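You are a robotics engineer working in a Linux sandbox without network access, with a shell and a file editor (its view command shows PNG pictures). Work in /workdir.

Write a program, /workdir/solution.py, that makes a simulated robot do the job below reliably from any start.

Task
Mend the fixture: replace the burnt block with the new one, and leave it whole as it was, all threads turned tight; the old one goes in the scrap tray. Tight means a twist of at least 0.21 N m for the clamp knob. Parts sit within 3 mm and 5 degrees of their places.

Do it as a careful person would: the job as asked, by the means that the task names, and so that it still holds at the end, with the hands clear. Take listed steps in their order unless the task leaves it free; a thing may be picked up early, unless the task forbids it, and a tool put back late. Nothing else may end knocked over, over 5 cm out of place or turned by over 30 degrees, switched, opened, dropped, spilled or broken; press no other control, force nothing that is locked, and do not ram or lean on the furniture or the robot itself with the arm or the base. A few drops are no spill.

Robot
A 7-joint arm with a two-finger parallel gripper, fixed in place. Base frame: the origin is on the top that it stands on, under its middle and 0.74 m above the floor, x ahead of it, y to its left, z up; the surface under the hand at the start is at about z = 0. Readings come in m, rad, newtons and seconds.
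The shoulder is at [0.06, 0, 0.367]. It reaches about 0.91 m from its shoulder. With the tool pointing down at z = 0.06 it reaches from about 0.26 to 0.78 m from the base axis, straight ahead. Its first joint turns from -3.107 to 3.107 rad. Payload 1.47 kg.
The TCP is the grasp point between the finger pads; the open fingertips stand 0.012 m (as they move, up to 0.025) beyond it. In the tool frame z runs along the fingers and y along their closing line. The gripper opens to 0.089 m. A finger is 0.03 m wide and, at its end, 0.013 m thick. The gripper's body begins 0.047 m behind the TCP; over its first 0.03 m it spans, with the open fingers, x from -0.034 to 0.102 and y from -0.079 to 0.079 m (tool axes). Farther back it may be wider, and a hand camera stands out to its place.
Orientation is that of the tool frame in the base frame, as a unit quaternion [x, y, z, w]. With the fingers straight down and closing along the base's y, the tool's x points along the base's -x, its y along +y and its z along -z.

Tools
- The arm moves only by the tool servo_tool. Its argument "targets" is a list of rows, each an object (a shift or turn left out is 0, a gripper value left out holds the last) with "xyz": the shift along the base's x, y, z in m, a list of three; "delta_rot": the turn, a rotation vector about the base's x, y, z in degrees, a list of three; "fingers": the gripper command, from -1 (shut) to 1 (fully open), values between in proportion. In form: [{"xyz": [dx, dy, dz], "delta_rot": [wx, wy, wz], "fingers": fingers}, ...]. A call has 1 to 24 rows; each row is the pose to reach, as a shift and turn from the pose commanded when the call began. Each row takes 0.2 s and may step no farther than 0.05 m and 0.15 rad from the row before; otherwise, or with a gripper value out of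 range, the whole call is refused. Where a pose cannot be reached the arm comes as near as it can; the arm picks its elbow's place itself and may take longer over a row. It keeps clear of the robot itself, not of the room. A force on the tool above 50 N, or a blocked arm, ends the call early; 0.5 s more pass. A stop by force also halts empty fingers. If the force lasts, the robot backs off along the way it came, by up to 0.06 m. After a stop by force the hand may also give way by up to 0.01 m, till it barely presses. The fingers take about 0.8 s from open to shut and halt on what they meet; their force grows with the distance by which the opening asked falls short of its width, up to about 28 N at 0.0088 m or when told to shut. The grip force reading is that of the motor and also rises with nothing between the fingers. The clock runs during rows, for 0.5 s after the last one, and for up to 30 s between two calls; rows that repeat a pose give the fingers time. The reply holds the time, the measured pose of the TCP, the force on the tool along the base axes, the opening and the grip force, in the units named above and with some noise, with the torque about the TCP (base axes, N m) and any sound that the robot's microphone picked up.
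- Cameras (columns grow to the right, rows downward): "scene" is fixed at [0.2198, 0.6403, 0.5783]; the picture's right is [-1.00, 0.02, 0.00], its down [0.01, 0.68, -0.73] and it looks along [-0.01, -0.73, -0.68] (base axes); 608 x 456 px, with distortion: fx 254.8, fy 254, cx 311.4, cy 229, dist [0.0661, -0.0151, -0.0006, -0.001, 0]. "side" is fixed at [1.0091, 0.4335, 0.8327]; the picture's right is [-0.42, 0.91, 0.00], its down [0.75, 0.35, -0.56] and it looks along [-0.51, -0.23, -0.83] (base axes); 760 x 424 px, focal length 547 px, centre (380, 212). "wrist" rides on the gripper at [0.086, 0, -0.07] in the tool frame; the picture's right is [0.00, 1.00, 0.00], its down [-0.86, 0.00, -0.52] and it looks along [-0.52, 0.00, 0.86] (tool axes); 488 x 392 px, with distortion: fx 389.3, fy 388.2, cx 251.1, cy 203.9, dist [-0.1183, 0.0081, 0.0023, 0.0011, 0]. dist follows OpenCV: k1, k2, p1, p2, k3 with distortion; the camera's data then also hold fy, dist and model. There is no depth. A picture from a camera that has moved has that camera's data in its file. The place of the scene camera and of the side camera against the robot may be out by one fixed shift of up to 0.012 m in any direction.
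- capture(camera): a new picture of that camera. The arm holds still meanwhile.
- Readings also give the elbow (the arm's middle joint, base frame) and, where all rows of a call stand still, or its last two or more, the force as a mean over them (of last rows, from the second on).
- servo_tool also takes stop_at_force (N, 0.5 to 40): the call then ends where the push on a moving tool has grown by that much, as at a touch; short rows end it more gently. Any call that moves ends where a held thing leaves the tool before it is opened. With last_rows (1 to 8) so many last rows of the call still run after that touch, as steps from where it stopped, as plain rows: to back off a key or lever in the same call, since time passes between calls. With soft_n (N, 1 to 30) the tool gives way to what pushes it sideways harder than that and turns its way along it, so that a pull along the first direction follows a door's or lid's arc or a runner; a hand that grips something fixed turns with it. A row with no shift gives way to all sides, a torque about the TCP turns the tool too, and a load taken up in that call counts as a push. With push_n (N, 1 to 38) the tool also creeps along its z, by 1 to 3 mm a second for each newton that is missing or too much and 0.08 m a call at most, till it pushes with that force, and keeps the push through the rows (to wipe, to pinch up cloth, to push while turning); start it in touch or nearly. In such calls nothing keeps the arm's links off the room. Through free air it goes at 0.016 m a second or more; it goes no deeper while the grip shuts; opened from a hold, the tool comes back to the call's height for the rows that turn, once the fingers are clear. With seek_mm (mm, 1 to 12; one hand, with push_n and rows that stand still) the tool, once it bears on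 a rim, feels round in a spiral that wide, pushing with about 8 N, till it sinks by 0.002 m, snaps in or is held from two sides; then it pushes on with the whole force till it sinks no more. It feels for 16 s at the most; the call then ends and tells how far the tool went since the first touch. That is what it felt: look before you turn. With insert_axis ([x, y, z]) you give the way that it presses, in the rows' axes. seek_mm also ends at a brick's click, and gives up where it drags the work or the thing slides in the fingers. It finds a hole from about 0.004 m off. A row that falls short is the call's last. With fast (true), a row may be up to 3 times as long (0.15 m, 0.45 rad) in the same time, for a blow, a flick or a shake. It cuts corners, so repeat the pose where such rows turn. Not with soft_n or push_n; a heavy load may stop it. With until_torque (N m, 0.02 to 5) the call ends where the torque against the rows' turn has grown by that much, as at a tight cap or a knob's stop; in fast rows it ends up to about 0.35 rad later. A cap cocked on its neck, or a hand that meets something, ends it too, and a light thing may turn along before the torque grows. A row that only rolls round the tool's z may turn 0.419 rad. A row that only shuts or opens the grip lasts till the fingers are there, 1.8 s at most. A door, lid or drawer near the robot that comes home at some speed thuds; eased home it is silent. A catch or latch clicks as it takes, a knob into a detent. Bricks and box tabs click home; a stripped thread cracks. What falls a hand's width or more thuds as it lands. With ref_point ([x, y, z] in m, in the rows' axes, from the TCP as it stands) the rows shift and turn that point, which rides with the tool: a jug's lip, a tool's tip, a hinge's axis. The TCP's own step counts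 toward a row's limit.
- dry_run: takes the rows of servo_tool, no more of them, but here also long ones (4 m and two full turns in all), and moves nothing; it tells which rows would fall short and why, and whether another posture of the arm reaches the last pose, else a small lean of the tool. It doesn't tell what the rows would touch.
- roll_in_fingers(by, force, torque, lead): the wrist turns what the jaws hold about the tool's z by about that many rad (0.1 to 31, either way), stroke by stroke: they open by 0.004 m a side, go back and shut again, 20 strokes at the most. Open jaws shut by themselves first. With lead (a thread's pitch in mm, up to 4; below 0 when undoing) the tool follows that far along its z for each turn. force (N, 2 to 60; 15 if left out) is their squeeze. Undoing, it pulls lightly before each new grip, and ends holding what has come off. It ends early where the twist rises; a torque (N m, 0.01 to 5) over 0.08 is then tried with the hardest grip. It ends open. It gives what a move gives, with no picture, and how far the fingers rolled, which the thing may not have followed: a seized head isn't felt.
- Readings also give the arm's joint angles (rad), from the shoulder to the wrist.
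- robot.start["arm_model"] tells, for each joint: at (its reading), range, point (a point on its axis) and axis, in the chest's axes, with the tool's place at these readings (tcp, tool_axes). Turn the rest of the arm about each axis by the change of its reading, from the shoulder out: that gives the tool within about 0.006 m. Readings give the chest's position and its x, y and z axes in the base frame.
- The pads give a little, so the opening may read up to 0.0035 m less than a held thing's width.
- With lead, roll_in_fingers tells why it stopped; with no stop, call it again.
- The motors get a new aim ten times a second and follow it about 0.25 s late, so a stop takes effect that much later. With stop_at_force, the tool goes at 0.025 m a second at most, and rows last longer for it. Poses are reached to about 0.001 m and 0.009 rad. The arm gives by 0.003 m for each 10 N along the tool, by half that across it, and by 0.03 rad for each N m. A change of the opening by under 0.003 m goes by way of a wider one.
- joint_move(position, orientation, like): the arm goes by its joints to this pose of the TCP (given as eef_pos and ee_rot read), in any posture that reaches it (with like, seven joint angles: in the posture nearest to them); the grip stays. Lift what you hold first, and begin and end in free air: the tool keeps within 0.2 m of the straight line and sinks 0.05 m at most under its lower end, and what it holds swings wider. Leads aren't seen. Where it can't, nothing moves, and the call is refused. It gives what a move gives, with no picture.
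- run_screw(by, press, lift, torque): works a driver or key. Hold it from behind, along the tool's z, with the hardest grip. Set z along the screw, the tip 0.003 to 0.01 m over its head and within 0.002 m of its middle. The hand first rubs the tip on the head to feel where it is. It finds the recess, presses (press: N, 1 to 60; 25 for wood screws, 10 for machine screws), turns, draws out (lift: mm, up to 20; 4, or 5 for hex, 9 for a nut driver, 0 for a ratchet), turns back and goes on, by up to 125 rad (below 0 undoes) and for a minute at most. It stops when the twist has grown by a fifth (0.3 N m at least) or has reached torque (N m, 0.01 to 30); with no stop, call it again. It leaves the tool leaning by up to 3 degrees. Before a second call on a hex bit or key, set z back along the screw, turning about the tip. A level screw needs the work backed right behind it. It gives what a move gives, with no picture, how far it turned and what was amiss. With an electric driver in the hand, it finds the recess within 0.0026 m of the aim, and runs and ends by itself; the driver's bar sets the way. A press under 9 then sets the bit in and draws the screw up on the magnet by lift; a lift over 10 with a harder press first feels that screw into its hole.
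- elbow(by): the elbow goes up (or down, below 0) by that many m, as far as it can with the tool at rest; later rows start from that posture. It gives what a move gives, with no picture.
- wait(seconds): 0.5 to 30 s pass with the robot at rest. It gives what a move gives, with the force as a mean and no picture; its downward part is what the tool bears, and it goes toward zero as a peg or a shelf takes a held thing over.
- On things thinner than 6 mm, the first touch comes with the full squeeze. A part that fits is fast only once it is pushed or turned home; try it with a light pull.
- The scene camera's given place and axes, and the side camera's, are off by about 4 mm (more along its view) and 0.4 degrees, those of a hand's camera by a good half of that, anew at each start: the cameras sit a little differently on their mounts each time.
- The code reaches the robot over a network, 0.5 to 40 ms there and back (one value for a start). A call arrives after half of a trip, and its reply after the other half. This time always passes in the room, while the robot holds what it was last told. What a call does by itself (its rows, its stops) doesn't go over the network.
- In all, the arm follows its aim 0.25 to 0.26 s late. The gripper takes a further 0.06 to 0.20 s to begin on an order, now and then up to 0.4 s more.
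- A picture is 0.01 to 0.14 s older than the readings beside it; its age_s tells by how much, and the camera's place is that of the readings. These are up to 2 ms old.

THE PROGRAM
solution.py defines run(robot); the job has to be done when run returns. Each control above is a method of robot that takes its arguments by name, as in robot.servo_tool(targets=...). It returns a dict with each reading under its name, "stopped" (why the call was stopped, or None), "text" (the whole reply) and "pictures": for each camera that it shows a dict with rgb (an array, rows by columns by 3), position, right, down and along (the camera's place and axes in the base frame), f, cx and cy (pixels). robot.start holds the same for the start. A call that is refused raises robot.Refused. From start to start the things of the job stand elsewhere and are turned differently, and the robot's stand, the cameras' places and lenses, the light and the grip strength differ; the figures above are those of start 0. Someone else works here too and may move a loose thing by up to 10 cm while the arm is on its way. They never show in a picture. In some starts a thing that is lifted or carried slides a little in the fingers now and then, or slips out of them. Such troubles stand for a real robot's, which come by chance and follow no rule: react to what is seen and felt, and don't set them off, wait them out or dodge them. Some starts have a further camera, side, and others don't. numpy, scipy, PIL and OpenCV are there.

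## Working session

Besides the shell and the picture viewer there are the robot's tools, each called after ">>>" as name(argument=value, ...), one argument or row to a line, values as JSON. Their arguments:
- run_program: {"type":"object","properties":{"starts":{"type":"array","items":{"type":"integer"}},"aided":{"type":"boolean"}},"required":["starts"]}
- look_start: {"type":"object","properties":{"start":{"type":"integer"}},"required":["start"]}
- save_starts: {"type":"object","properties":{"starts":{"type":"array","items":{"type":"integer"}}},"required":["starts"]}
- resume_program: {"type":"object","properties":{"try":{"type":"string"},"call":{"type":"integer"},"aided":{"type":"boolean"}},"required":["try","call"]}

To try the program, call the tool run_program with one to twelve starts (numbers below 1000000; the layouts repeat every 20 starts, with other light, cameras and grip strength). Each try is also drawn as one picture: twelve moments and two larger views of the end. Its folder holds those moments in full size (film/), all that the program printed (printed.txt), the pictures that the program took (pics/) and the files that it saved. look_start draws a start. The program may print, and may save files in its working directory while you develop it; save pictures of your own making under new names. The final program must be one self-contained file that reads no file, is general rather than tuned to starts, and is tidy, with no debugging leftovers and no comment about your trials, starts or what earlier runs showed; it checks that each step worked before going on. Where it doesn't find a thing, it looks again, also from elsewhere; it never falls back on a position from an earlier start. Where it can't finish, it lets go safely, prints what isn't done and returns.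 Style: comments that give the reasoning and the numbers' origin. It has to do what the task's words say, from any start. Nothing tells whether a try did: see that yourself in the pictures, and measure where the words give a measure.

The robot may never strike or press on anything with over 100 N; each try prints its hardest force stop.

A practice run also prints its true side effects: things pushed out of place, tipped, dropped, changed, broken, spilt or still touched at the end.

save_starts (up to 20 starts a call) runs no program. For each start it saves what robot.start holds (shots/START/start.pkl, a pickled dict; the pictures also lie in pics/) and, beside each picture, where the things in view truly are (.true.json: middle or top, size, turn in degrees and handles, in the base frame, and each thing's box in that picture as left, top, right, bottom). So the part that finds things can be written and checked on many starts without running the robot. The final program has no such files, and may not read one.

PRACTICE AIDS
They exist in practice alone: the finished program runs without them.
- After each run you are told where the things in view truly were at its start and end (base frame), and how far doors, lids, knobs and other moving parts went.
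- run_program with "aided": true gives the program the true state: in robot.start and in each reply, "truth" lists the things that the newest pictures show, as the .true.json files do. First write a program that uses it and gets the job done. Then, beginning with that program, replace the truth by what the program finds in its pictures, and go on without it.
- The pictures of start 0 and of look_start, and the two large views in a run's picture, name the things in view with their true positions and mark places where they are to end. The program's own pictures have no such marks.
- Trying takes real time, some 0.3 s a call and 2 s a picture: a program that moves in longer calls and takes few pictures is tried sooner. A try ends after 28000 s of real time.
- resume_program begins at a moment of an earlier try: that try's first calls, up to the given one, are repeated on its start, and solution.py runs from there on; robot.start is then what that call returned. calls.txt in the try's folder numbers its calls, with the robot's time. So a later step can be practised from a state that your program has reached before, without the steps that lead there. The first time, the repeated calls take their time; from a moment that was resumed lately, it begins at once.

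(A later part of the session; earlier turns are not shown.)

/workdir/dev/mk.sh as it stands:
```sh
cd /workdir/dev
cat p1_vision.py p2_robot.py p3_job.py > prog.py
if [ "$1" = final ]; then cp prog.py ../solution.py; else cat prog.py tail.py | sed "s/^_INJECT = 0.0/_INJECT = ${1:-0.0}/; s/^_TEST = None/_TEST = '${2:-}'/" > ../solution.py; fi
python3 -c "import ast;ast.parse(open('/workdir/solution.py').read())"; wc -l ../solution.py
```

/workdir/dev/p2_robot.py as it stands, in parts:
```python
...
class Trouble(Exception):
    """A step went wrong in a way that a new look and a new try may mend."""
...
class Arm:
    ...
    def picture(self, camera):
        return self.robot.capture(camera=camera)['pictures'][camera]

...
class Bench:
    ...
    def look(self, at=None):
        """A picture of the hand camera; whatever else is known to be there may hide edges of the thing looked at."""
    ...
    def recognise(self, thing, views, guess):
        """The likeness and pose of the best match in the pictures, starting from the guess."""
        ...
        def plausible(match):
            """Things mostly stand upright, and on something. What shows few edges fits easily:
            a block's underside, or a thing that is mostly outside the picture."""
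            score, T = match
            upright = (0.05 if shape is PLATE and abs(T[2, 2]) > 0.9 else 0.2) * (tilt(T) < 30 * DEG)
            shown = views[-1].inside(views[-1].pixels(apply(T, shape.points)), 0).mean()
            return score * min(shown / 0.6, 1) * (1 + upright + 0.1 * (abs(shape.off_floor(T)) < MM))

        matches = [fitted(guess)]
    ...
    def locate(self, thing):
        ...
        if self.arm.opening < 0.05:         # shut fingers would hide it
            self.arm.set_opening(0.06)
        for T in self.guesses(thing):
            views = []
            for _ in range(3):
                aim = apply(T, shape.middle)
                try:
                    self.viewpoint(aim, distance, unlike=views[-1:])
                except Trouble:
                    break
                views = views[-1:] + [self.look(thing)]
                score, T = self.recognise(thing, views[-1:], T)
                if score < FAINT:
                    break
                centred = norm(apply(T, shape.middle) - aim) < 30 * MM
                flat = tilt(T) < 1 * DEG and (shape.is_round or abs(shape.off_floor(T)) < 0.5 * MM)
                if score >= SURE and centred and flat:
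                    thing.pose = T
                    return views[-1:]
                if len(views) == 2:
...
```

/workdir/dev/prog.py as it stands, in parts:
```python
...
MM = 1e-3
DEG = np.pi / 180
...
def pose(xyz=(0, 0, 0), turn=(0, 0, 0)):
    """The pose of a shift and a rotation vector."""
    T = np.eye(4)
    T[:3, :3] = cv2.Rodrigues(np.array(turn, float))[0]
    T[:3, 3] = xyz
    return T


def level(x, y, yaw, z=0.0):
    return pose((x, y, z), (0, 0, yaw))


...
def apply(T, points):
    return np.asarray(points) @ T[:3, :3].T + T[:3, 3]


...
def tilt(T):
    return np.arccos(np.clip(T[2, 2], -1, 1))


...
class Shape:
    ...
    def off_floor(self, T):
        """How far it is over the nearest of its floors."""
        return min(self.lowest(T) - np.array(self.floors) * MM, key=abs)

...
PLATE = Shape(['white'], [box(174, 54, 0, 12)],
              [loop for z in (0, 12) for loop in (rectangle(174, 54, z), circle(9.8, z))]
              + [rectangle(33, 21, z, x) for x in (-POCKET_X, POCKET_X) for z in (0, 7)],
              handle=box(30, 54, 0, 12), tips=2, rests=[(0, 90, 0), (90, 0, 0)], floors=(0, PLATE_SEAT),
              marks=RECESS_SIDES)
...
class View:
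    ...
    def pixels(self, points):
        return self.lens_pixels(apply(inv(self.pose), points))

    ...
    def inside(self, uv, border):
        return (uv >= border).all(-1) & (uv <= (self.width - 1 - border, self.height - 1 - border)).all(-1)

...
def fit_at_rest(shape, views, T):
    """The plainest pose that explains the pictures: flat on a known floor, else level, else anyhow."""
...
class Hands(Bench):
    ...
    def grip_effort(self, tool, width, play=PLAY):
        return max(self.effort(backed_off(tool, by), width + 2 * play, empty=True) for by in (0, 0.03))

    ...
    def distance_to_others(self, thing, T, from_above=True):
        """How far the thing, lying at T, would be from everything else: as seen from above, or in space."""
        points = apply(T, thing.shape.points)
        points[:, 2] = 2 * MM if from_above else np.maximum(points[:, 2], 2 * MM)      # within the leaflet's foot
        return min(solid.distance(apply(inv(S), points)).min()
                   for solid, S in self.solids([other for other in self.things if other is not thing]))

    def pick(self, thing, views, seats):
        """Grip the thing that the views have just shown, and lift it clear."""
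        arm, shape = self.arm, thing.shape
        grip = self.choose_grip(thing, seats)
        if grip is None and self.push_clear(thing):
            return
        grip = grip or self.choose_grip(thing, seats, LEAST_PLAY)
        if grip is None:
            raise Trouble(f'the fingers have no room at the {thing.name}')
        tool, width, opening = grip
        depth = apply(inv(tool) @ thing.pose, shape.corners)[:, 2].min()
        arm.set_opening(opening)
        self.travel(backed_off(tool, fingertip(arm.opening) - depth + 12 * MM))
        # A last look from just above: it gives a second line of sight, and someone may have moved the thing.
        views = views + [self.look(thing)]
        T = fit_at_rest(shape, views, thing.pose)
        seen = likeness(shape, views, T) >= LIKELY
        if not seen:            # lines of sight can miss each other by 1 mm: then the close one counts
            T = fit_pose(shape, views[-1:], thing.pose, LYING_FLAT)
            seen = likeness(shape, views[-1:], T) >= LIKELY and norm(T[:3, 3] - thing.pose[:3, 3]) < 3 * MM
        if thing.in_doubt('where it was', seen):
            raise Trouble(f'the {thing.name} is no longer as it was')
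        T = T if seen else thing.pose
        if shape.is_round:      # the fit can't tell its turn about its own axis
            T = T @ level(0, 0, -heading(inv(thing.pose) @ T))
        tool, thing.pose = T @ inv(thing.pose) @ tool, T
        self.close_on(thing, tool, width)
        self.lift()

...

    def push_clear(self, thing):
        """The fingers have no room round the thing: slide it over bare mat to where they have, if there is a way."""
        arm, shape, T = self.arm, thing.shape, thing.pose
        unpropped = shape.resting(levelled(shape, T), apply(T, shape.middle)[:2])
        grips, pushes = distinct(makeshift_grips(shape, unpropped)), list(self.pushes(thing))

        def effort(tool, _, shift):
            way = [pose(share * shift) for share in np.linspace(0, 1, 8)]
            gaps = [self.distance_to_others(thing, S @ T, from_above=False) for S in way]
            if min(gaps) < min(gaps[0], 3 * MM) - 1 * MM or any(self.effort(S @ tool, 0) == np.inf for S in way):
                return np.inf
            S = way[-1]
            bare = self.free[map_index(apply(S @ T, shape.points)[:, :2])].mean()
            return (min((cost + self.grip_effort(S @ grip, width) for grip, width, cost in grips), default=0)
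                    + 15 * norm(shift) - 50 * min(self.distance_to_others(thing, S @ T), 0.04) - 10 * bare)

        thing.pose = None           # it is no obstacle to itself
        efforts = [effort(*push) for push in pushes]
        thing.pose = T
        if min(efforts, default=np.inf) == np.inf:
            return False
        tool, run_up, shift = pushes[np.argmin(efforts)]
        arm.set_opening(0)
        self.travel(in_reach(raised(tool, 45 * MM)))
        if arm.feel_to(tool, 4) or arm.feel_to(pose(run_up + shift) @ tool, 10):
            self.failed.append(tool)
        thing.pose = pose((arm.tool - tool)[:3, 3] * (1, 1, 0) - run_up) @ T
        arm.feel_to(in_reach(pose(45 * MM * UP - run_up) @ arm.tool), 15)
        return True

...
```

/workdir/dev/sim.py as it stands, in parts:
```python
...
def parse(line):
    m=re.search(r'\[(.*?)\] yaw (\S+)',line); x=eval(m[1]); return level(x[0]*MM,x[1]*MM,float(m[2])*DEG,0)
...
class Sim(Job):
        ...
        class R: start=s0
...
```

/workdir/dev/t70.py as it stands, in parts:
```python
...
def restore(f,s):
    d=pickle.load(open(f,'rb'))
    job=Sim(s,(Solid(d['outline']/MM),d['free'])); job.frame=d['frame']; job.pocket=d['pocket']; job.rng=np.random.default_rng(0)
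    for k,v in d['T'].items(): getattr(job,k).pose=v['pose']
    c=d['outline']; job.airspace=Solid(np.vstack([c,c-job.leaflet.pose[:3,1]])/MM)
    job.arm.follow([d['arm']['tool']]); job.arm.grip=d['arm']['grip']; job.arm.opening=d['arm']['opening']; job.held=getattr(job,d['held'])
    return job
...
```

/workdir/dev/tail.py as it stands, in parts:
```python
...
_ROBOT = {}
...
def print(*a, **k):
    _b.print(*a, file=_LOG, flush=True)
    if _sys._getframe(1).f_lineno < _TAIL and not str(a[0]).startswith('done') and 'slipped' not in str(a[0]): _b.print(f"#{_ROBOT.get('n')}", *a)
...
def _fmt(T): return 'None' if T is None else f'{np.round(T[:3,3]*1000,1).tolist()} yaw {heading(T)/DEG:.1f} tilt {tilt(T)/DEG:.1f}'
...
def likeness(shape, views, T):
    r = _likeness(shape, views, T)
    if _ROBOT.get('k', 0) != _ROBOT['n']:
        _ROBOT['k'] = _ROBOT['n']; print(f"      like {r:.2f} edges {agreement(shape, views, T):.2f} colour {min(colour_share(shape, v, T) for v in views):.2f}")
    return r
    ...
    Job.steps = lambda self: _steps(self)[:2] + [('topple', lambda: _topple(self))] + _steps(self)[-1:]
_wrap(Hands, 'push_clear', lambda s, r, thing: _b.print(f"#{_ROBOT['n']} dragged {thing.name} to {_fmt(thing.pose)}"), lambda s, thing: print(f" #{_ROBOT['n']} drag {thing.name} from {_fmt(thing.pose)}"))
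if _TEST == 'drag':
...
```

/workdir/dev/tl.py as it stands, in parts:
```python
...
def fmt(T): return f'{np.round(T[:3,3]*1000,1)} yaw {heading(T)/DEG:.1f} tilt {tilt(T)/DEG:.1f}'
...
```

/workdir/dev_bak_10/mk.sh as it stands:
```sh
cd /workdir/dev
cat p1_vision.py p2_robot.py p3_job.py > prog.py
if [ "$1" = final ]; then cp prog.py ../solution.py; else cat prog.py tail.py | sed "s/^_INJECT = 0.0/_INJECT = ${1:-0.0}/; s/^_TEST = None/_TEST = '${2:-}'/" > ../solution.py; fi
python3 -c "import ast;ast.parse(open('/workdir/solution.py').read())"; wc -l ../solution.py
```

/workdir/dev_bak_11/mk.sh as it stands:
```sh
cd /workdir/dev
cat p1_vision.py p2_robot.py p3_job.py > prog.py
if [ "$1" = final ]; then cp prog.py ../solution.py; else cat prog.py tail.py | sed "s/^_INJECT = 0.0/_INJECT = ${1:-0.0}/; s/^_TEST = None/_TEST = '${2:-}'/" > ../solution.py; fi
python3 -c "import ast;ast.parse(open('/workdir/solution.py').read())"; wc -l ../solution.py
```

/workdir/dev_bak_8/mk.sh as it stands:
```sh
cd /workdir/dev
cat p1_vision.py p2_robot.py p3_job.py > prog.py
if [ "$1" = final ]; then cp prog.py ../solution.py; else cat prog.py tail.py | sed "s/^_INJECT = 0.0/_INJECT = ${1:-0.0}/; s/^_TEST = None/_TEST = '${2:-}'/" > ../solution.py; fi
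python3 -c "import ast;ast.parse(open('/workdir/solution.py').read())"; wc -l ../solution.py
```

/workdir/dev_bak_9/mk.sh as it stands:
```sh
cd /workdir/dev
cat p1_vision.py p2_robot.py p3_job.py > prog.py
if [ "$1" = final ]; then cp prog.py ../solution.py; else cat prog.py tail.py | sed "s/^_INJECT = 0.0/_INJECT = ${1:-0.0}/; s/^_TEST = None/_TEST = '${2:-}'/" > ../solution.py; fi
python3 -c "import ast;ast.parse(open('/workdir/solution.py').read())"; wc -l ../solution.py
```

View /tmp/a.png

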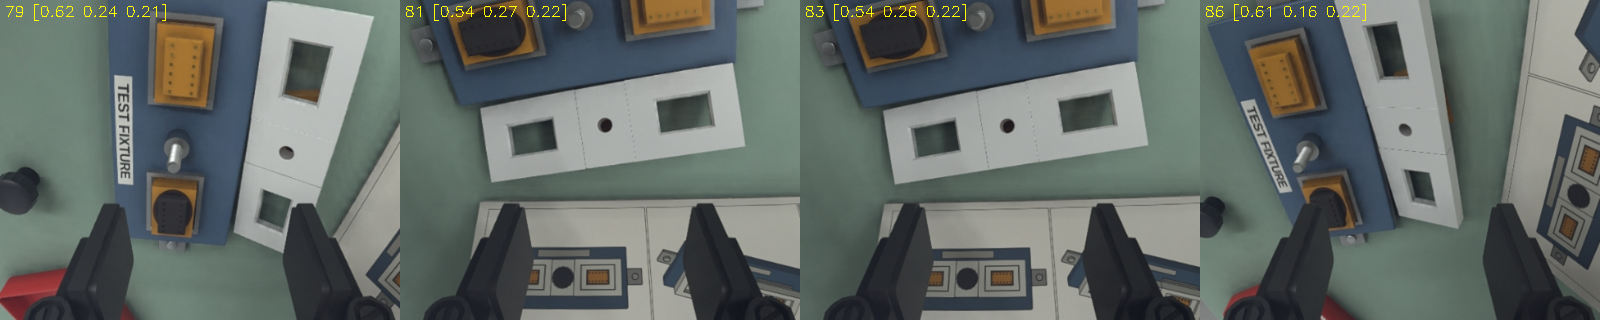

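```bash
cd /workdir/dev; export OMP_NUM_THREADS=1
python3 - <<'E'
p=open('p2_robot.py').read()
a='''                except Trouble:
                    break
                views = views[-1:] + [self.look(thing)]
'''
b='''                except Trouble:         # the next viewpoint will be another one
                    continue
                views = views[-1:] + [self.look(thing)]
'''
assert a in p; p=p.replace(a,b)
a='''            """Things mostly stand upright, and on something. What shows few edges fits easily:
            a block's underside, or a thing that is mostly outside the picture."""
            score, T = match
            upright = (0.05 if shape is PLATE and abs(T[2, 2]) > 0.9 else 0.2) * (tilt(T) < 30 * DEG)
            shown = views[-1].inside(views[-1].pixels(apply(T, shape.points)), 0).mean()
            return score * min(shown / 0.6, 1) * (1 + upright + 0.1 * (abs(shape.off_floor(T)) < MM))
'''
b='''            """Things mostly stand upright, on something, and as they were left. What shows few edges
            fits easily: a block's underside, or a thing that is mostly outside the picture."""
            score, T = match
            upright = (0.05 if shape is PLATE and abs(T[2, 2]) > 0.9 else 0.2) * (tilt(T) < 30 * DEG)
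            as_left = (thing.pose is not None and norm((T - thing.pose)[:3, 3]) < 5 * MM
                       and T[:3, 2] @ thing.pose[:3, 2] > np.cos(8 * DEG))
            shown = views[-1].inside(views[-1].pixels(apply(T, shape.points)), 0).mean()
            return score * min(shown / 0.6, 1) * (1 + upright + 0.1 * (abs(shape.off_floor(T)) < MM) + 0.15 * as_left)
'''
assert a in p; p=p.replace(a,b)
open('p2_robot.py','w').write(p)
p=open('p3_job.py').read()
a='''        if grip is None:
            raise Trouble(f'the fingers have no room at the {thing.name}')
'''
b='''        if grip is None:
            self.push_clear(thing, anyhow=True)
            raise Trouble(f'the fingers had no room at the {thing.name}')
'''
assert a in p; p=p.replace(a,b)
a='''    def push_clear(self, thing):
        """The fingers have no room round the thing: slide it over bare mat to where they have, if there is a way."""
'''
b='''    def push_clear(self, thing, anyhow=False):
        """The fingers have no room round the thing: slide it over bare mat to where they have, if there is a way.
        anyhow: slide it as far as it goes, from where a second push may get it there."""
'''
assert a in p; p=p.replace(a,b)
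a='''            return (min((cost + self.grip_effort(S @ grip, width) for grip, width, cost in grips), default=0)
                    + 15 * norm(shift) - 50 * min(self.distance_to_others(thing, S @ T), 0.04) - 10 * bare)
'''
b='''            gripping = 0 if anyhow else min((cost + self.grip_effort(S @ grip, width) for grip, width, cost in grips),
                                            default=0)
            return (gripping + (-15 if anyhow else 15) * norm(shift)
                    - 50 * min(self.distance_to_others(thing, S @ T), 0.04) - 10 * bare)
'''
assert a in p; p=p.replace(a,b)
open('p3_job.py','w').write(p)
p=open('tail.py').read()
p=p.replace('''lambda s, r, thing: _b.print(f"#{_ROBOT['n']} dragged {thing.name} to {_fmt(thing.pose)}"), lambda s, thing: print''','''lambda s, r, thing, **k: r and _b.print(f"#{_ROBOT['n']} dragged {thing.name} to {_fmt(thing.pose)}", k), lambda s, thing, **k: print''')
open('tail.py','w').write(p)
E
bash mk.sh 0; awk 'length>120' prog.py
cat > t73.py <<'E'
from t70 import *
job=restore(sorted(glob.glob('../runs/073_start3042/park_*.pkl'),key=lambda f:int(f.split('_')[-1][:-4]))[-1],2); job.held=None; job.arm.opening=.06
job.knob.pose=level(.466,.37,0)
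job.plate.pose=pose((.524,.180,.028),(0,0,2.5*DEG))@pose(turn=(151.4*DEG,0,0))
prog.print=lambda *a:job.log.append('!'+a[0][:45])
for k in range(3):
    try: job.pick(job.plate,[],())
    except Trouble as t: print(t)
    print(fmt(job.plate.pose),job.held)
    if job.held: break
prog.fit_at_rest,prog.likeness=tl.fit_at_rest,tl.likeness
run='073_start3054'
job=restore(f'../runs/{run}/'+sorted(os.listdir(f'../runs/{run}'),key=lambda f:abs(int(f[5:-4])-146) if f.startswith('park') else 999)[0],14); job.held=None
V=[R(run,n,.074) for n in (155,157)]
best=None
for s in (1,-1):
  for z in (1,-1):
    T=level(.1252,-.4315,(0)*DEG,.087)@pose(turn=(s*np.pi/2,0,0))@level(0,0,z*np.pi/2)
    T=tl.fit_at_rest(PLATE,V[:1],T); print(fmt(T),np.round(T[:3,2],2),round(tl.likeness(PLATE,V[:1],T),2))
    if best is None or tl.likeness(PLATE,V[:1],T)>best[0]: best=tl.likeness(PLATE,V[:1],T),T
job.plate.pose=T=best[1]
for vs in (V[:1],V[1:],V):
    s,T=job.recognise(job.plate,vs,T); print(round(s,2),fmt(T),np.round(T[:3,2],2))
E
python3 t73.py; sed -n 1,25p t44.py; sed -n 1,12p t23.py
```

```text
2221 ../solution.py
the fingers had no room at the guide plate
[603.3 169.6  28. ] yaw 2.5 tilt 151.4 None
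the fingers had no room at the guide plate
[493.4 164.8  28. ] yaw 2.5 tilt 151.4 None
[493.4 164.8  28. ] yaw 2.5 tilt 151.4 <prog.Thing object at 0x7fd773cfc050>
[ 125.5 -429.5   87. ] yaw 4.5 tilt 90.0 [-0.12 -0.99  0.  ] 0.36
[ 125.6 -429.4   87. ] yaw 178.0 tilt 90.0 [-0.13 -0.99  0.  ] 0.37
[ 125.8 -432.    87. ] yaw 104.1 tilt 90.0 [-0.02  1.    0.  ] 0.84
[ 125.8 -432.    87. ] yaw -76.7 tilt 90.0 [-0.03  1.    0.  ] 0.85
0.85 [ 125.8 -432.    87. ] yaw -76.5 tilt 90.0 [-0.02  1.    0.  ]
0.68 [ 125.7 -432.3   87. ] yaw 85.3 tilt 90.0 [-0.03  1.   -0.  ]
0.68 [ 125.9 -432.2   87. ] yaw -11.0 tilt 90.0 [-0.03  1.    0.  ]
# made-up layouts, drawn from the ranges that the twenty known ones span
from sim import *
import sim
def draw_layout(s,seed,outline):
    rng=np.random.default_rng(seed*1009+s); run,(F,L,T,N),p=LAY0[s]; G=F@level(0,0,np.pi) if p<0 else F
    def dense(shape): return np.vstack([shape.corners,np.insert(grid(*np.linspace(-shape.size[:2]/2,shape.size[:2]/2,12).T),2,.002,axis=1)])
    placed=[(BASE,F),(STAND[0],np.eye(4))]; out=[]
    for shape,(x0,x1),(y0,y1),yaw,gap,(r0,r1) in((LEAFLET,(-130,140),(225,350),20,.02,(0,2)),(TRAY,(185,310),(-100,100),35,.015,(.23,.79)),(BLOCK,(-340,40),(-170,215),180,.025,(.28,.8))):
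        for _ in range(2000):
            X=G@level(rng.uniform(x0,x1)*MM,rng.uniform(y0,y1)*MM,rng.uniform(-yaw,yaw)*DEG); P=apply(X,dense(shape))
            if r0<norm(X[:2,3])<r1 and min(so.distance(apply(inv(S),P)).min() for so,S in placed)>gap and (shape is LEAFLET or outline.distance(P).max()<-.01): break
        else: X=dict(zip((LEAFLET,TRAY,BLOCK),(L,T,N)))[shape]
        placed+=[(so,X) for so in shape.solids]; out.append(X)
    return run,[F,*out],p
LAY0=dict(LAY)
def make(s,seed):
    LAY[s]=LAY0[s]; outline,_=prepare(s); LAY[s]=draw_layout(s,seed,outline)
    job=Sim(s,prepare(s)); job.rng=np.random.default_rng(seed); job.disturb=lambda *a:None
    return job
def go(a):
    s,seed=a; job=make(s,seed); L=[X.copy() for X in LAY[s][1]]; r=one(job,'move')
    bad=[o for o in r if not o[1]]
    if bad:
        t=job.new if bad[0][0]=='new' else job.tray
        builtins.print(s,seed,bad[0][0],'at',np.round(t.pose[:2,3]*1000),'rs %.0f'%(radius(t.pose[:3,3])*1000),'gap %.0f'%(job.distance_to_others(t,t.pose)*1000),' '.join(bad[0][2][:4]),flush=True)
from tl import *
import sys
from multiprocessing import Pool
cases=[]
for f in sorted(glob.glob('../runs/0[34]*/log.txt')):
    run=f.split('/')[2]
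    for l in open(f):
        m=re.match(r' #(\d+) recognise1 guide plate (\S+) (\[.*?\]) yaw (\S+) tilt (\S+) ERR (\[.*?\]) dyaw (\S+) truetilt (\S+)',l)
        if m:
            p=np.array(eval(m[3]))*MM; e=np.array(eval(m[6]))*MM
            cases.append((run,int(m[1]),float(m[2]),p,float(m[4]),float(m[5]),e,float(m[7]),float(m[8])))
cases=[c for c in cases if c[0] not in ('041_start226','042_start231')]; odd=[c for c in cases if c[8]>10 or c[2]<.85]; rest=[c for c in cases if not(c[8]>10 or c[2]<.85)]
```

```bash
cd /workdir && cp -r dev dev_bak_12 && bash dev/mk.sh final && wc solution.py && awk 'length>120' solution.py | head && python -c "import ast;ast.parse(open('solution.py').read())" && grep -n -i -E "trial|start [0-9]|run [0-9]|earlier run|debug|truth|open\(|pickle" solution.py | head -20; md5sum solution.py
```

```text
1999 ../solution.py
  1999  13498 102543 solution.py
534:        trials = [flat]
538:            trials.insert(0, fit_pose(shape, views, on_floor, LYING_FLAT, reaches=(4, 3, 2)))
539:        for trial in trials:
540:            if agreement(shape, views, trial) >= needed:
541:                return trial
592:                trial = nudged(T, sign * step, about)
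593:                value = score(trial)
595:                    best, T = value, trial
63ae3325e3f60d3d92e8868edaa49a25  solution.py
```

>>> run_program(
  starts=[3100,3101,3102,3103,3104,3105,3106,3107,3108,3109,3110,3111],
)

```text
start 3100: the program ran to its end; ended at 759 s after 323 calls; force stops 0; side effects: none; picture: runs/074_start3100/film.png
truly, at the start (base frame, m): block middle [0.572, 0.15, 0.026], turned -180.0 degrees; block middle [0.756, 0.249, 0.01], turned -113.0 degrees; guide plate middle [0.52, 0.15, 0.036], turned -180.0 degrees; clamp knob middle [0.52, 0.15, 0.057], turned -180.0 degrees; burnt block middle [0.468, 0.15, 0.026], turned -180.0 degrees; scrap top [0.251, 0.218, 0.004], turned -174.0 degrees; fixture leaflet middle [0.517, -0.14, 0.133], turned 171.0 degrees; scrap tray middle [0.251, 0.218, 0.014], turned -174.0 degrees; exchange stand middle [0.738, 0.086, 0.005], turned -160.0 degrees
truly, at the end (base frame, m): block middle [0.572, 0.15, 0.026], turned 180.0 degrees; block middle [0.468, 0.15, 0.026], turned 0.0 degrees; guide plate middle [0.52, 0.15, 0.036], turned 179.0 degrees; clamp knob middle [0.52, 0.15, 0.057], turned 78.0 degrees; burnt block middle [0.25, 0.218, 0.014], turned -173.0 degrees; scrap top [0.251, 0.218, 0.004], turned -174.0 degrees; fixture leaflet middle [0.517, -0.14, 0.133], turned 171.0 degrees; exchange stand middle [0.738, 0.086, 0.005], turned -160.0 degrees
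done: find the fixture, the new block and the tray
done: take the knob off
done: take the plate off
done: scrap the burnt block
done: fit the new block
done: check the other block
the guide plate is no longer as it was; trying again
done: put the plate on
done: put the knob on and tighten it
The fixture is mended; the knob took 0.38 N m.

start 3101: the program ran to its end; ended at 724 s after 268 calls; force stops 0; side effects: none; picture: runs/074_start3101/film.png
truly, at the start (base frame, m): block middle [0.25, 0.428, 0.026], turned 90.0 degrees; block middle [0.278, 0.274, 0.013], turned 7.0 degrees; guide plate middle [0.25, 0.48, 0.036], turned 90.0 degrees; clamp knob middle [0.25, 0.48, 0.057], turned 90.0 degrees; burnt block middle [0.25, 0.532, 0.026], turned 90.0 degrees; scrap top [0.24, 0.752, 0.004], turned 103.0 degrees; fixture leaflet middle [-0.019, 0.557, 0.133], turned 99.0 degrees
truly, at the end (base frame, m): block middle [0.25, 0.428, 0.026], turned 90.0 degrees; block middle [0.25, 0.532, 0.026], turned 90.0 degrees; guide plate middle [0.25, 0.479, 0.036], turned 90.0 degrees; clamp knob middle [0.25, 0.48, 0.057], turned -12.0 degrees; burnt block middle [0.244, 0.755, 0.014], turned 103.0 degrees; scrap top [0.24, 0.752, 0.004], turned 103.0 degrees; fixture leaflet middle [-0.019, 0.557, 0.133], turned 99.0 degrees; exchange stand middle [0.339, 0.253, 0.005], turned 90.0 degrees
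done: find the fixture, the new block and the tray
done: take the knob off
the guide plate has slipped out of the fingers; trying again
the guide plate has slipped out of the fingers; trying again
done: take the plate off
done: scrap the burnt block
done: fit the new block
done: check the other block
done: put the plate on
done: put the knob on and tighten it
The fixture is mended; the knob took 0.37 N m.

start 3102: the program ran to its end; ended at 624 s after 243 calls; force stops 0; side effects: none; picture: runs/074_start3102/film.png
truly, at the start (base frame, m): block middle [0.572, 0.25, 0.026], turned -180.0 degrees; block middle [0.537, 0.164, 0.01], turned 9.0 degrees; guide plate middle [0.52, 0.25, 0.036], turned -180.0 degrees; clamp knob middle [0.52, 0.25, 0.057], turned -180.0 degrees; burnt block middle [0.468, 0.25, 0.026], turned -180.0 degrees; scrap top [0.297, 0.347, 0.004], turned -159.0 degrees; fixture leaflet middle [0.598, -0.009, 0.133], turned 172.0 degrees
truly, at the end (base frame, m): block middle [0.572, 0.25, 0.026], turned 180.0 degrees; block middle [0.468, 0.25, 0.026], turned 0.0 degrees; guide plate middle [0.52, 0.25, 0.036], turned 179.0 degrees; clamp knob middle [0.52, 0.25, 0.057], turned 79.0 degrees; burnt block middle [0.297, 0.347, 0.014], turned -160.0 degrees; scrap top [0.297, 0.347, 0.004], turned -159.0 degrees; fixture leaflet middle [0.598, -0.009, 0.133], turned 172.0 degrees; exchange stand middle [0.732, 0.196, 0.005], turned 147.0 degrees; scrap tray middle [0.297, 0.347, 0.014], turned -159.0 degrees
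done: find the fixture, the new block and the tray
done: take the knob off
done: take the plate off
done: scrap the burnt block
done: fit the new block
done: check the other block
done: put the plate on
done: put the knob on and tighten it
The fixture is mended; the knob took 0.37 N m.

start 3103: the program ran to its end; ended at 535 s after 203 calls; force stops 0; side effects: none; picture: runs/074_start3103/film.png
truly, at the start (base frame, m): block middle [0.2, 0.378, 0.026], turned 90.0 degrees; block middle [0.316, 0.388, 0.01], turned -76.0 degrees; guide plate middle [0.2, 0.43, 0.036], turned 90.0 degrees; clamp knob middle [0.2, 0.43, 0.057], turned 90.0 degrees; burnt block middle [0.2, 0.482, 0.026], turned 90.0 degrees; scrap top [0.21, 0.735, 0.004], turned 89.0 degrees; exchange stand middle [0.146, 0.219, 0.005], turned 81.0 degrees
truly, at the end (base frame, m): block middle [0.2, 0.378, 0.026], turned 90.0 degrees; block middle [0.2, 0.482, 0.026], turned -90.0 degrees; guide plate middle [0.201, 0.429, 0.036], turned 90.0 degrees; clamp knob middle [0.2, 0.43, 0.06], turned 40.0 degrees; burnt block middle [0.21, 0.732, 0.014], turned 88.0 degrees; scrap top [0.21, 0.735, 0.004], turned 89.0 degrees; fixture leaflet middle [-0.144, 0.486, 0.133], turned 93.0 degrees; exchange stand middle [0.146, 0.219, 0.005], turned 81.0 degrees
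done: find the fixture, the new block and the tray
done: take the knob off
done: take the plate off
done: scrap the burnt block
done: fit the new block
done: check the other block
done: put the plate on
the hand did not get to [0.06 0.41 0.37]: it fell short; trying again
the hand did not get to [0.06 0.41 0.37]: it fell short; trying again
the hand did not get to [0.06 0.41 0.37]: it fell short; trying again
the hand did not get to [0.06 0.41 0.37]: it fell short; trying again
the hand did not get to [0.06 0.41 0.37]: it fell short; trying again
the hand did not get to [0.06 0.41 0.37]: it fell short; trying again
the hand did not get to [0.06 0.41 0.37]: it fell short; trying again
the hand did not get to [0.06 0.41 0.37]: it fell short; trying again
the hand did not get to [0.06 0.41 0.37]: it fell short; trying again
the hand did not get to [0.06 0.41 0.37]: it fell short; trying again
the hand did not get to [0.06 0.41 0.37]: it fell short; trying again
the hand did not get to [0.06 0.41 0.37]: it fell short; trying again
the hand did not get to [0.06 0.41 0.37]: it fell short; trying again
the hand did not get to [0.06 0.41 0.37]: it fell short; trying again
the hand did not get to [0.06 0.41 0.37]: it fell short; trying again
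the hand did not get to [0.06 0.41 0.37]: it fell short; trying again
Stopped: it kept going wrong. Not done: put the knob on and tighten it.

start 3104: the program ran to its end; ended at 726 s after 271 calls; force stops 0; side effects: none; picture: runs/074_start3104/film.png
truly, at the start (base frame, m): block middle [0.25, 0.428, 0.026], turned 90.0 degrees; block middle [0.277, 0.143, 0.01], turned -31.0 degrees; guide plate middle [0.25, 0.48, 0.036], turned 90.0 degrees; clamp knob middle [0.25, 0.48, 0.057], turned 90.0 degrees; burnt block middle [0.25, 0.532, 0.026], turned 90.0 degrees; scrap top [0.245, 0.716, 0.004], turned 82.0 degrees; exchange stand middle [0.176, 0.301, 0.005], turned 110.0 degrees; fixture leaflet middle [-0.05, 0.426, 0.133], turned 108.0 degrees
truly, at the end (base frame, m): block middle [0.25, 0.428, 0.026], turned 90.0 degrees; block middle [0.25, 0.532, 0.026], turned 90.0 degrees; guide plate middle [0.25, 0.48, 0.036], turned 89.0 degrees; clamp knob middle [0.25, 0.48, 0.057], turned -13.0 degrees; burnt block middle [0.245, 0.716, 0.014], turned 80.0 degrees; scrap top [0.245, 0.716, 0.004], turned 82.0 degrees; fixture leaflet middle [-0.05, 0.426, 0.133], turned 108.0 degrees; exchange stand middle [0.176, 0.301, 0.005], turned 110.0 degrees; scrap tray middle [0.245, 0.716, 0.014], turned 82.0 degrees
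done: find the fixture, the new block and the tray
done: take the knob off
the guide plate has slipped out of the fingers; trying again
done: take the plate off
done: scrap the burnt block
done: fit the new block
done: check the other block
the guide plate has slipped out of the fingers; trying again
done: put the plate on
done: put the knob on and tighten it
The fixture is mended; the knob took 0.36 N m.

start 3105: the program ran to its end; ended at 768 s after 287 calls; force stops 0; side effects: none; picture: runs/074_start3105/film.png
truly, at the start (base frame, m): block middle [0.2, -0.522, 0.026], turned 90.0 degrees; block middle [0.215, -0.662, 0.01], turned -8.0 degrees; guide plate middle [0.2, -0.47, 0.036], turned 90.0 degrees; clamp knob middle [0.2, -0.47, 0.057], turned 90.0 degrees; burnt block middle [0.2, -0.418, 0.026], turned 90.0 degrees; scrap top [0.1, -0.209, 0.004], turned 55.0 degrees; scrap tray middle [0.1, -0.209, 0.014], turned 55.0 degrees
truly, at the end (base frame, m): block middle [0.2, -0.522, 0.026], turned 90.0 degrees; block middle [0.2, -0.418, 0.026], turned -90.0 degrees; guide plate middle [0.201, -0.471, 0.036], turned 90.0 degrees; clamp knob middle [0.2, -0.47, 0.057], turned -7.0 degrees; burnt block middle [0.102, -0.211, 0.014], turned 55.0 degrees; scrap top [0.1, -0.209, 0.004], turned 55.0 degrees; fixture leaflet middle [-0.04, -0.586, 0.133], turned 87.0 degrees
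done: find the fixture, the new block and the tray
done: take the knob off
done: take the plate off
done: scrap the burnt block
done: fit the new block
done: check the other block
the guide plate is no longer as it was; trying again
done: put the plate on
done: put the knob on and tighten it
The fixture is mended; the knob took 0.37 N m.

start 3106: the program ran to its end; ended at 663 s after 248 calls; force stops 0; side effects: none; picture: runs/074_start3106/film.png
truly, at the start (base frame, m): block middle [0.522, 0.2, 0.026], turned -180.0 degrees; block middle [0.74, -0.007, 0.01], turned -166.0 degrees; guide plate middle [0.47, 0.2, 0.036], turned -180.0 degrees; clamp knob middle [0.47, 0.2, 0.057], turned -180.0 degrees; burnt block middle [0.418, 0.2, 0.026], turned -180.0 degrees; scrap top [0.279, 0.227, 0.004], turned -177.0 degrees; scrap tray middle [0.279, 0.227, 0.014], turned -177.0 degrees; fixture leaflet middle [0.442, -0.022, 0.133], turned 176.0 degrees; exchange stand middle [0.732, 0.228, 0.005], turned 176.0 degrees
truly, at the end (base frame, m): block middle [0.522, 0.2, 0.026], turned 180.0 degrees; block middle [0.418, 0.2, 0.026], turned 180.0 degrees; guide plate middle [0.469, 0.2, 0.036], turned 179.0 degrees; clamp knob middle [0.47, 0.2, 0.057], turned 76.0 degrees; burnt block middle [0.278, 0.226, 0.014], turned -177.0 degrees; scrap top [0.279, 0.227, 0.004], turned -177.0 degrees; fixture leaflet middle [0.442, -0.022, 0.133], turned 176.0 degrees; scrap tray middle [0.279, 0.227, 0.014], turned -177.0 degrees
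done: find the fixture, the new block and the tray
done: take the knob off
done: take the plate off
done: scrap the burnt block
done: fit the new block
done: check the other block
done: put the plate on
done: put the knob on and tighten it
The fixture is mended; the knob took 0.38 N m.

start 3107: the program ran to its end; ended at 715 s after 287 calls; force stops 0; side effects: none; picture: runs/074_start3107/film.png
truly, at the start (base frame, m): block middle [0.25, -0.572, 0.026], turned 90.0 degrees; block middle [0.2, -0.7, 0.01], turned 27.0 degrees; guide plate middle [0.25, -0.52, 0.036], turned 90.0 degrees; clamp knob middle [0.25, -0.52, 0.057], turned 90.0 degrees; burnt block middle [0.25, -0.468, 0.026], turned 90.0 degrees; scrap top [0.262, -0.324, 0.004], turned 101.0 degrees; fixture leaflet middle [-0.068, -0.465, 0.133], turned 80.0 degrees; scrap tray middle [0.262, -0.324, 0.014], turned 101.0 degrees
truly, at the end (base frame, m): block middle [0.25, -0.572, 0.026], turned 90.0 degrees; block middle [0.25, -0.468, 0.026], turned -90.0 degrees; guide plate middle [0.249, -0.52, 0.036], turned 90.0 degrees; clamp knob middle [0.25, -0.52, 0.057], turned 4.0 degrees; burnt block middle [0.262, -0.324, 0.014], turned 101.0 degrees; scrap top [0.262, -0.324, 0.004], turned 101.0 degrees; scrap tray middle [0.262, -0.324, 0.014], turned 101.0 degrees; exchange stand middle [0.317, -0.705, 0.005], turned 63.0 degrees; fixture leaflet middle [-0.068, -0.465, 0.133], turned 80.0 degrees
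done: find the fixture, the new block and the tray
done: take the knob off
done: take the plate off
done: scrap the burnt block
done: fit the new block
done: check the other block
done: put the plate on
done: put the knob on and tighten it
The fixture is mended; the knob took 0.37 N m.

start 3108: the program ran to its end; ended at 716 s after 283 calls; force stops 0; side effects: none; picture: runs/074_start3108/film.png
truly, at the start (base frame, m): block middle [0.428, -0.25, 0.026], turned 0.0 degrees; block middle [0.239, -0.3, 0.014], turned 94.0 degrees; guide plate middle [0.48, -0.25, 0.036], turned 0.0 degrees; clamp knob middle [0.48, -0.25, 0.057], turned 0.0 degrees; burnt block middle [0.532, -0.25, 0.026], turned 0.0 degrees; scrap top [0.708, -0.207, 0.004], turned 16.0 degrees; fixture leaflet middle [0.608, 0.074, 0.133], turned -11.0 degrees
truly, at the end (base frame, m): block middle [0.428, -0.25, 0.026], turned 0.0 degrees; block middle [0.532, -0.251, 0.026], turned 180.0 degrees; guide plate middle [0.479, -0.251, 0.036], turned 0.0 degrees; clamp knob middle [0.48, -0.25, 0.057], turned -63.0 degrees; burnt block middle [0.708, -0.211, 0.014], turned 17.0 degrees; scrap top [0.708, -0.207, 0.004], turned 16.0 degrees; exchange stand middle [0.29, -0.313, 0.005], turned 8.0 degrees; scrap tray middle [0.708, -0.207, 0.014], turned 16.0 degrees; fixture leaflet middle [0.608, 0.074, 0.133], turned -11.0 degrees
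done: find the fixture, the new block and the tray
done: take the knob off
done: take the plate off
done: scrap the burnt block
done: fit the new block
done: check the other block
done: put the plate on
done: put the knob on and tighten it
The fixture is mended; the knob took 0.38 N m.

start 3109: the program ran to its end; ended at 564 s after 229 calls; force stops 0; side effects: none; picture: runs/074_start3109/film.png
truly, at the start (base frame, m): block middle [0.2, 0.378, 0.026], turned 90.0 degrees; block middle [0.336, 0.221, 0.01], turned 113.0 degrees; guide plate middle [0.2, 0.43, 0.036], turned 90.0 degrees; clamp knob middle [0.2, 0.43, 0.057], turned 90.0 degrees; burnt block middle [0.2, 0.482, 0.026], turned 90.0 degrees; scrap top [0.232, 0.679, 0.004], turned 120.0 degrees; fixture leaflet middle [-0.034, 0.546, 0.133], turned 96.0 degrees; scrap tray middle [0.232, 0.679, 0.014], turned 120.0 degrees
truly, at the end (base frame, m): block middle [0.2, 0.378, 0.026], turned 90.0 degrees; block middle [0.2, 0.482, 0.026], turned -90.0 degrees; guide plate middle [0.2, 0.43, 0.036], turned 90.0 degrees; clamp knob middle [0.2, 0.43, 0.06], turned 36.0 degrees; burnt block middle [0.232, 0.678, 0.014], turned 119.0 degrees; scrap top [0.232, 0.679, 0.004], turned 120.0 degrees; fixture leaflet middle [-0.034, 0.546, 0.133], turned 96.0 degrees; exchange stand middle [0.069, 0.196, 0.005], turned 66.0 degrees; scrap tray middle [0.232, 0.679, 0.014], turned 120.0 degrees
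done: find the fixture, the new block and the tray
done: take the knob off
done: take the plate off
done: scrap the burnt block
done: fit the new block
done: check the other block
done: put the plate on
the hand did not get to [0.06 0.41 0.37]: it fell short; trying again
the hand did not get to [0.06 0.41 0.37]: it fell short; trying again
the hand did not get to [0.06 0.41 0.37]: it fell short; trying again
the hand did not get to [0.06 0.41 0.37]: it fell short; trying again
the hand did not get to [0.06 0.41 0.37]: it fell short; trying again
the hand did not get to [0.06 0.41 0.37]: it fell short; trying again
the hand did not get to [0.06 0.41 0.37]: it fell short; trying again
the hand did not get to [0.06 0.41 0.37]: it fell short; trying again
the hand did not get to [0.06 0.41 0.37]: it fell short; trying again
the hand did not get to [0.06 0.41 0.37]: it fell short; trying again
the hand did not get to [0.06 0.41 0.37]: it fell short; trying again
the hand did not get to [0.06 0.41 0.37]: it fell short; trying again
the hand did not get to [0.06 0.41 0.37]: it fell short; trying again
the hand did not get to [0.06 0.41 0.37]: it fell short; trying again
the hand did not get to [0.06 0.41 0.37]: it fell short; trying again
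the hand did not get to [0.06 0.41 0.37]: it fell short; trying again
Stopped: it kept going wrong. Not done: put the knob on and tighten it.

start 3110: the program ran to its end; ended at 677 s after 254 calls; force stops 0; side effects: none; picture: runs/074_start3110/film.png
truly, at the start (base frame, m): block middle [0.409, 0.197, 0.026], turned 45.0 degrees; block middle [0.282, 0.056, 0.01], turned -119.0 degrees; guide plate middle [0.445, 0.233, 0.036], turned 45.0 degrees; clamp knob middle [0.445, 0.233, 0.057], turned 45.0 degrees; burnt block middle [0.482, 0.27, 0.026], turned 45.0 degrees; scrap top [0.67, 0.339, 0.004], turned 72.0 degrees; fixture leaflet middle [0.351, 0.521, 0.133], turned 63.0 degrees; exchange stand middle [0.2, 0.144, 0.005], turned 22.0 degrees
truly, at the end (base frame, m): block middle [0.408, 0.197, 0.026], turned 45.0 degrees; block middle [0.482, 0.27, 0.026], turned -135.0 degrees; guide plate middle [0.445, 0.233, 0.036], turned 44.0 degrees; clamp knob middle [0.445, 0.233, 0.057], turned -46.0 degrees; burnt block middle [0.67, 0.338, 0.014], turned 72.0 degrees; scrap top [0.67, 0.339, 0.004], turned 72.0 degrees; fixture leaflet middle [0.351, 0.521, 0.133], turned 63.0 degrees; scrap tray middle [0.67, 0.339, 0.014], turned 72.0 degrees; exchange stand middle [0.2, 0.144, 0.005], turned 22.0 degrees
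done: find the fixture, the new block and the tray
done: take the knob off
done: take the plate off
done: scrap the burnt block
done: fit the new block
done: check the other block
done: put the plate on
done: put the knob on and tighten it
The fixture is mended; the knob took 0.37 N m.

start 3111: the program ran to its end; ended at 645 s after 239 calls; force stops 0; side effects: none; picture: runs/074_start3111/film.png
truly, at the start (base frame, m): block middle [0.472, 0.25, 0.026], turned -180.0 degrees; block middle [0.667, 0.131, 0.01], turned 39.0 degrees; guide plate middle [0.42, 0.25, 0.036], turned -180.0 degrees; clamp knob middle [0.42, 0.25, 0.057], turned -180.0 degrees; burnt block middle [0.368, 0.25, 0.026], turned -180.0 degrees; scrap top [0.16, 0.29, 0.004], turned 160.0 degrees; exchange stand middle [0.585, 0.132, 0.005], turned -177.0 degrees; scrap tray middle [0.16, 0.29, 0.014], turned 160.0 degrees; fixture leaflet middle [0.449, -0.062, 0.133], turned -171.0 degrees
truly, at the end (base frame, m): block middle [0.472, 0.25, 0.026], turned 180.0 degrees; block middle [0.368, 0.25, 0.026], turned 0.0 degrees; guide plate middle [0.419, 0.25, 0.036], turned 179.0 degrees; clamp knob middle [0.42, 0.25, 0.057], turned 105.0 degrees; burnt block middle [0.159, 0.29, 0.014], turned -111.0 degrees; scrap top [0.16, 0.29, 0.004], turned 160.0 degrees; exchange stand middle [0.585, 0.132, 0.005], turned -177.0 degrees; fixture leaflet middle [0.449, -0.062, 0.133], turned -171.0 degrees; scrap tray middle [0.16, 0.29, 0.014], turned 160.0 degrees
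done: find the fixture, the new block and the tray
done: take the knob off
done: take the plate off
done: scrap the burnt block
done: fit the new block
done: check the other block
done: put the plate on
done: put the knob on and tighten it
The fixture is mended; the knob took 0.40 N m.
```

```bash
cd /workdir && tail -50 runs/074_start3103/calls.txt | cut -c1-260; grep -n "unwind" dev/p*.py
```

```text
154 404.8 s servo_tool
155 406.8 s servo_tool
156 407.9 s servo_tool
157 409.6 s servo_tool
158 411.3 s servo_tool
159 411.4 s capture
160 414.4 s servo_tool
161 414.4 s capture
162 415.9 s servo_tool
163 418.4 s servo_tool
164 418.4 s capture
165 420.5 s servo_tool
166 421.2 s servo_tool
167 422.4 s servo_tool
168 423.7 s servo_tool
169 426.1 s servo_tool
170 426.2 s capture
171 427.3 s servo_tool
172 428.8 s servo_tool
173 429.9 s servo_tool
174 432.0 s servo_tool
175 433.5 s servo_tool
176 433.5 s capture
177 434.6 s servo_tool
178 435.9 s servo_tool
179 437.9 s servo_tool
180 438.6 s servo_tool
181 439.4 s servo_tool
182 509.1 s roll_in_fingers
183 510.1 s servo_tool
184 512.2 s servo_tool
185 514.4 s servo_tool
186 521.0 s joint_move
187 522.4 s servo_tool
188 523.2 s servo_tool
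189 523.9 s servo_tool
190 524.7 s servo_tool
191 525.5 s servo_tool
192 526.2 s servo_tool
193 527.0 s servo_tool
194 527.7 s servo_tool
195 528.5 s servo_tool
196 529.3 s servo_tool
197 530.0 s servo_tool
198 530.8 s servo_tool
199 531.5 s servo_tool
200 532.3 s servo_tool
201 533.1 s servo_tool
202 533.8 s servo_tool
203 534.6 s servo_tool
dev/p2_robot.py:421:    def unwind(self, limit):
dev/p2_robot.py:596:        self.unwind(0.7)
dev/p3_job.py:436:            self.unwind(2.9 if self.held else 2)        # the joints end at 3.05 rad; a load goes high only if it must
dev/p3_job.py:444:                    self.unwind(1.4)        # a leaning grip can take the other 1.6 rad
dev/prog.py:1167:    def unwind(self, limit):
dev/prog.py:1342:        self.unwind(0.7)
dev/prog.py:1848:            self.unwind(2.9 if self.held else 2)        # the joints end at 3.05 rad; a load goes high only if it must
dev/prog.py:1856:                    self.unwind(1.4)        # a leaning grip can take the other 1.6 rad
```

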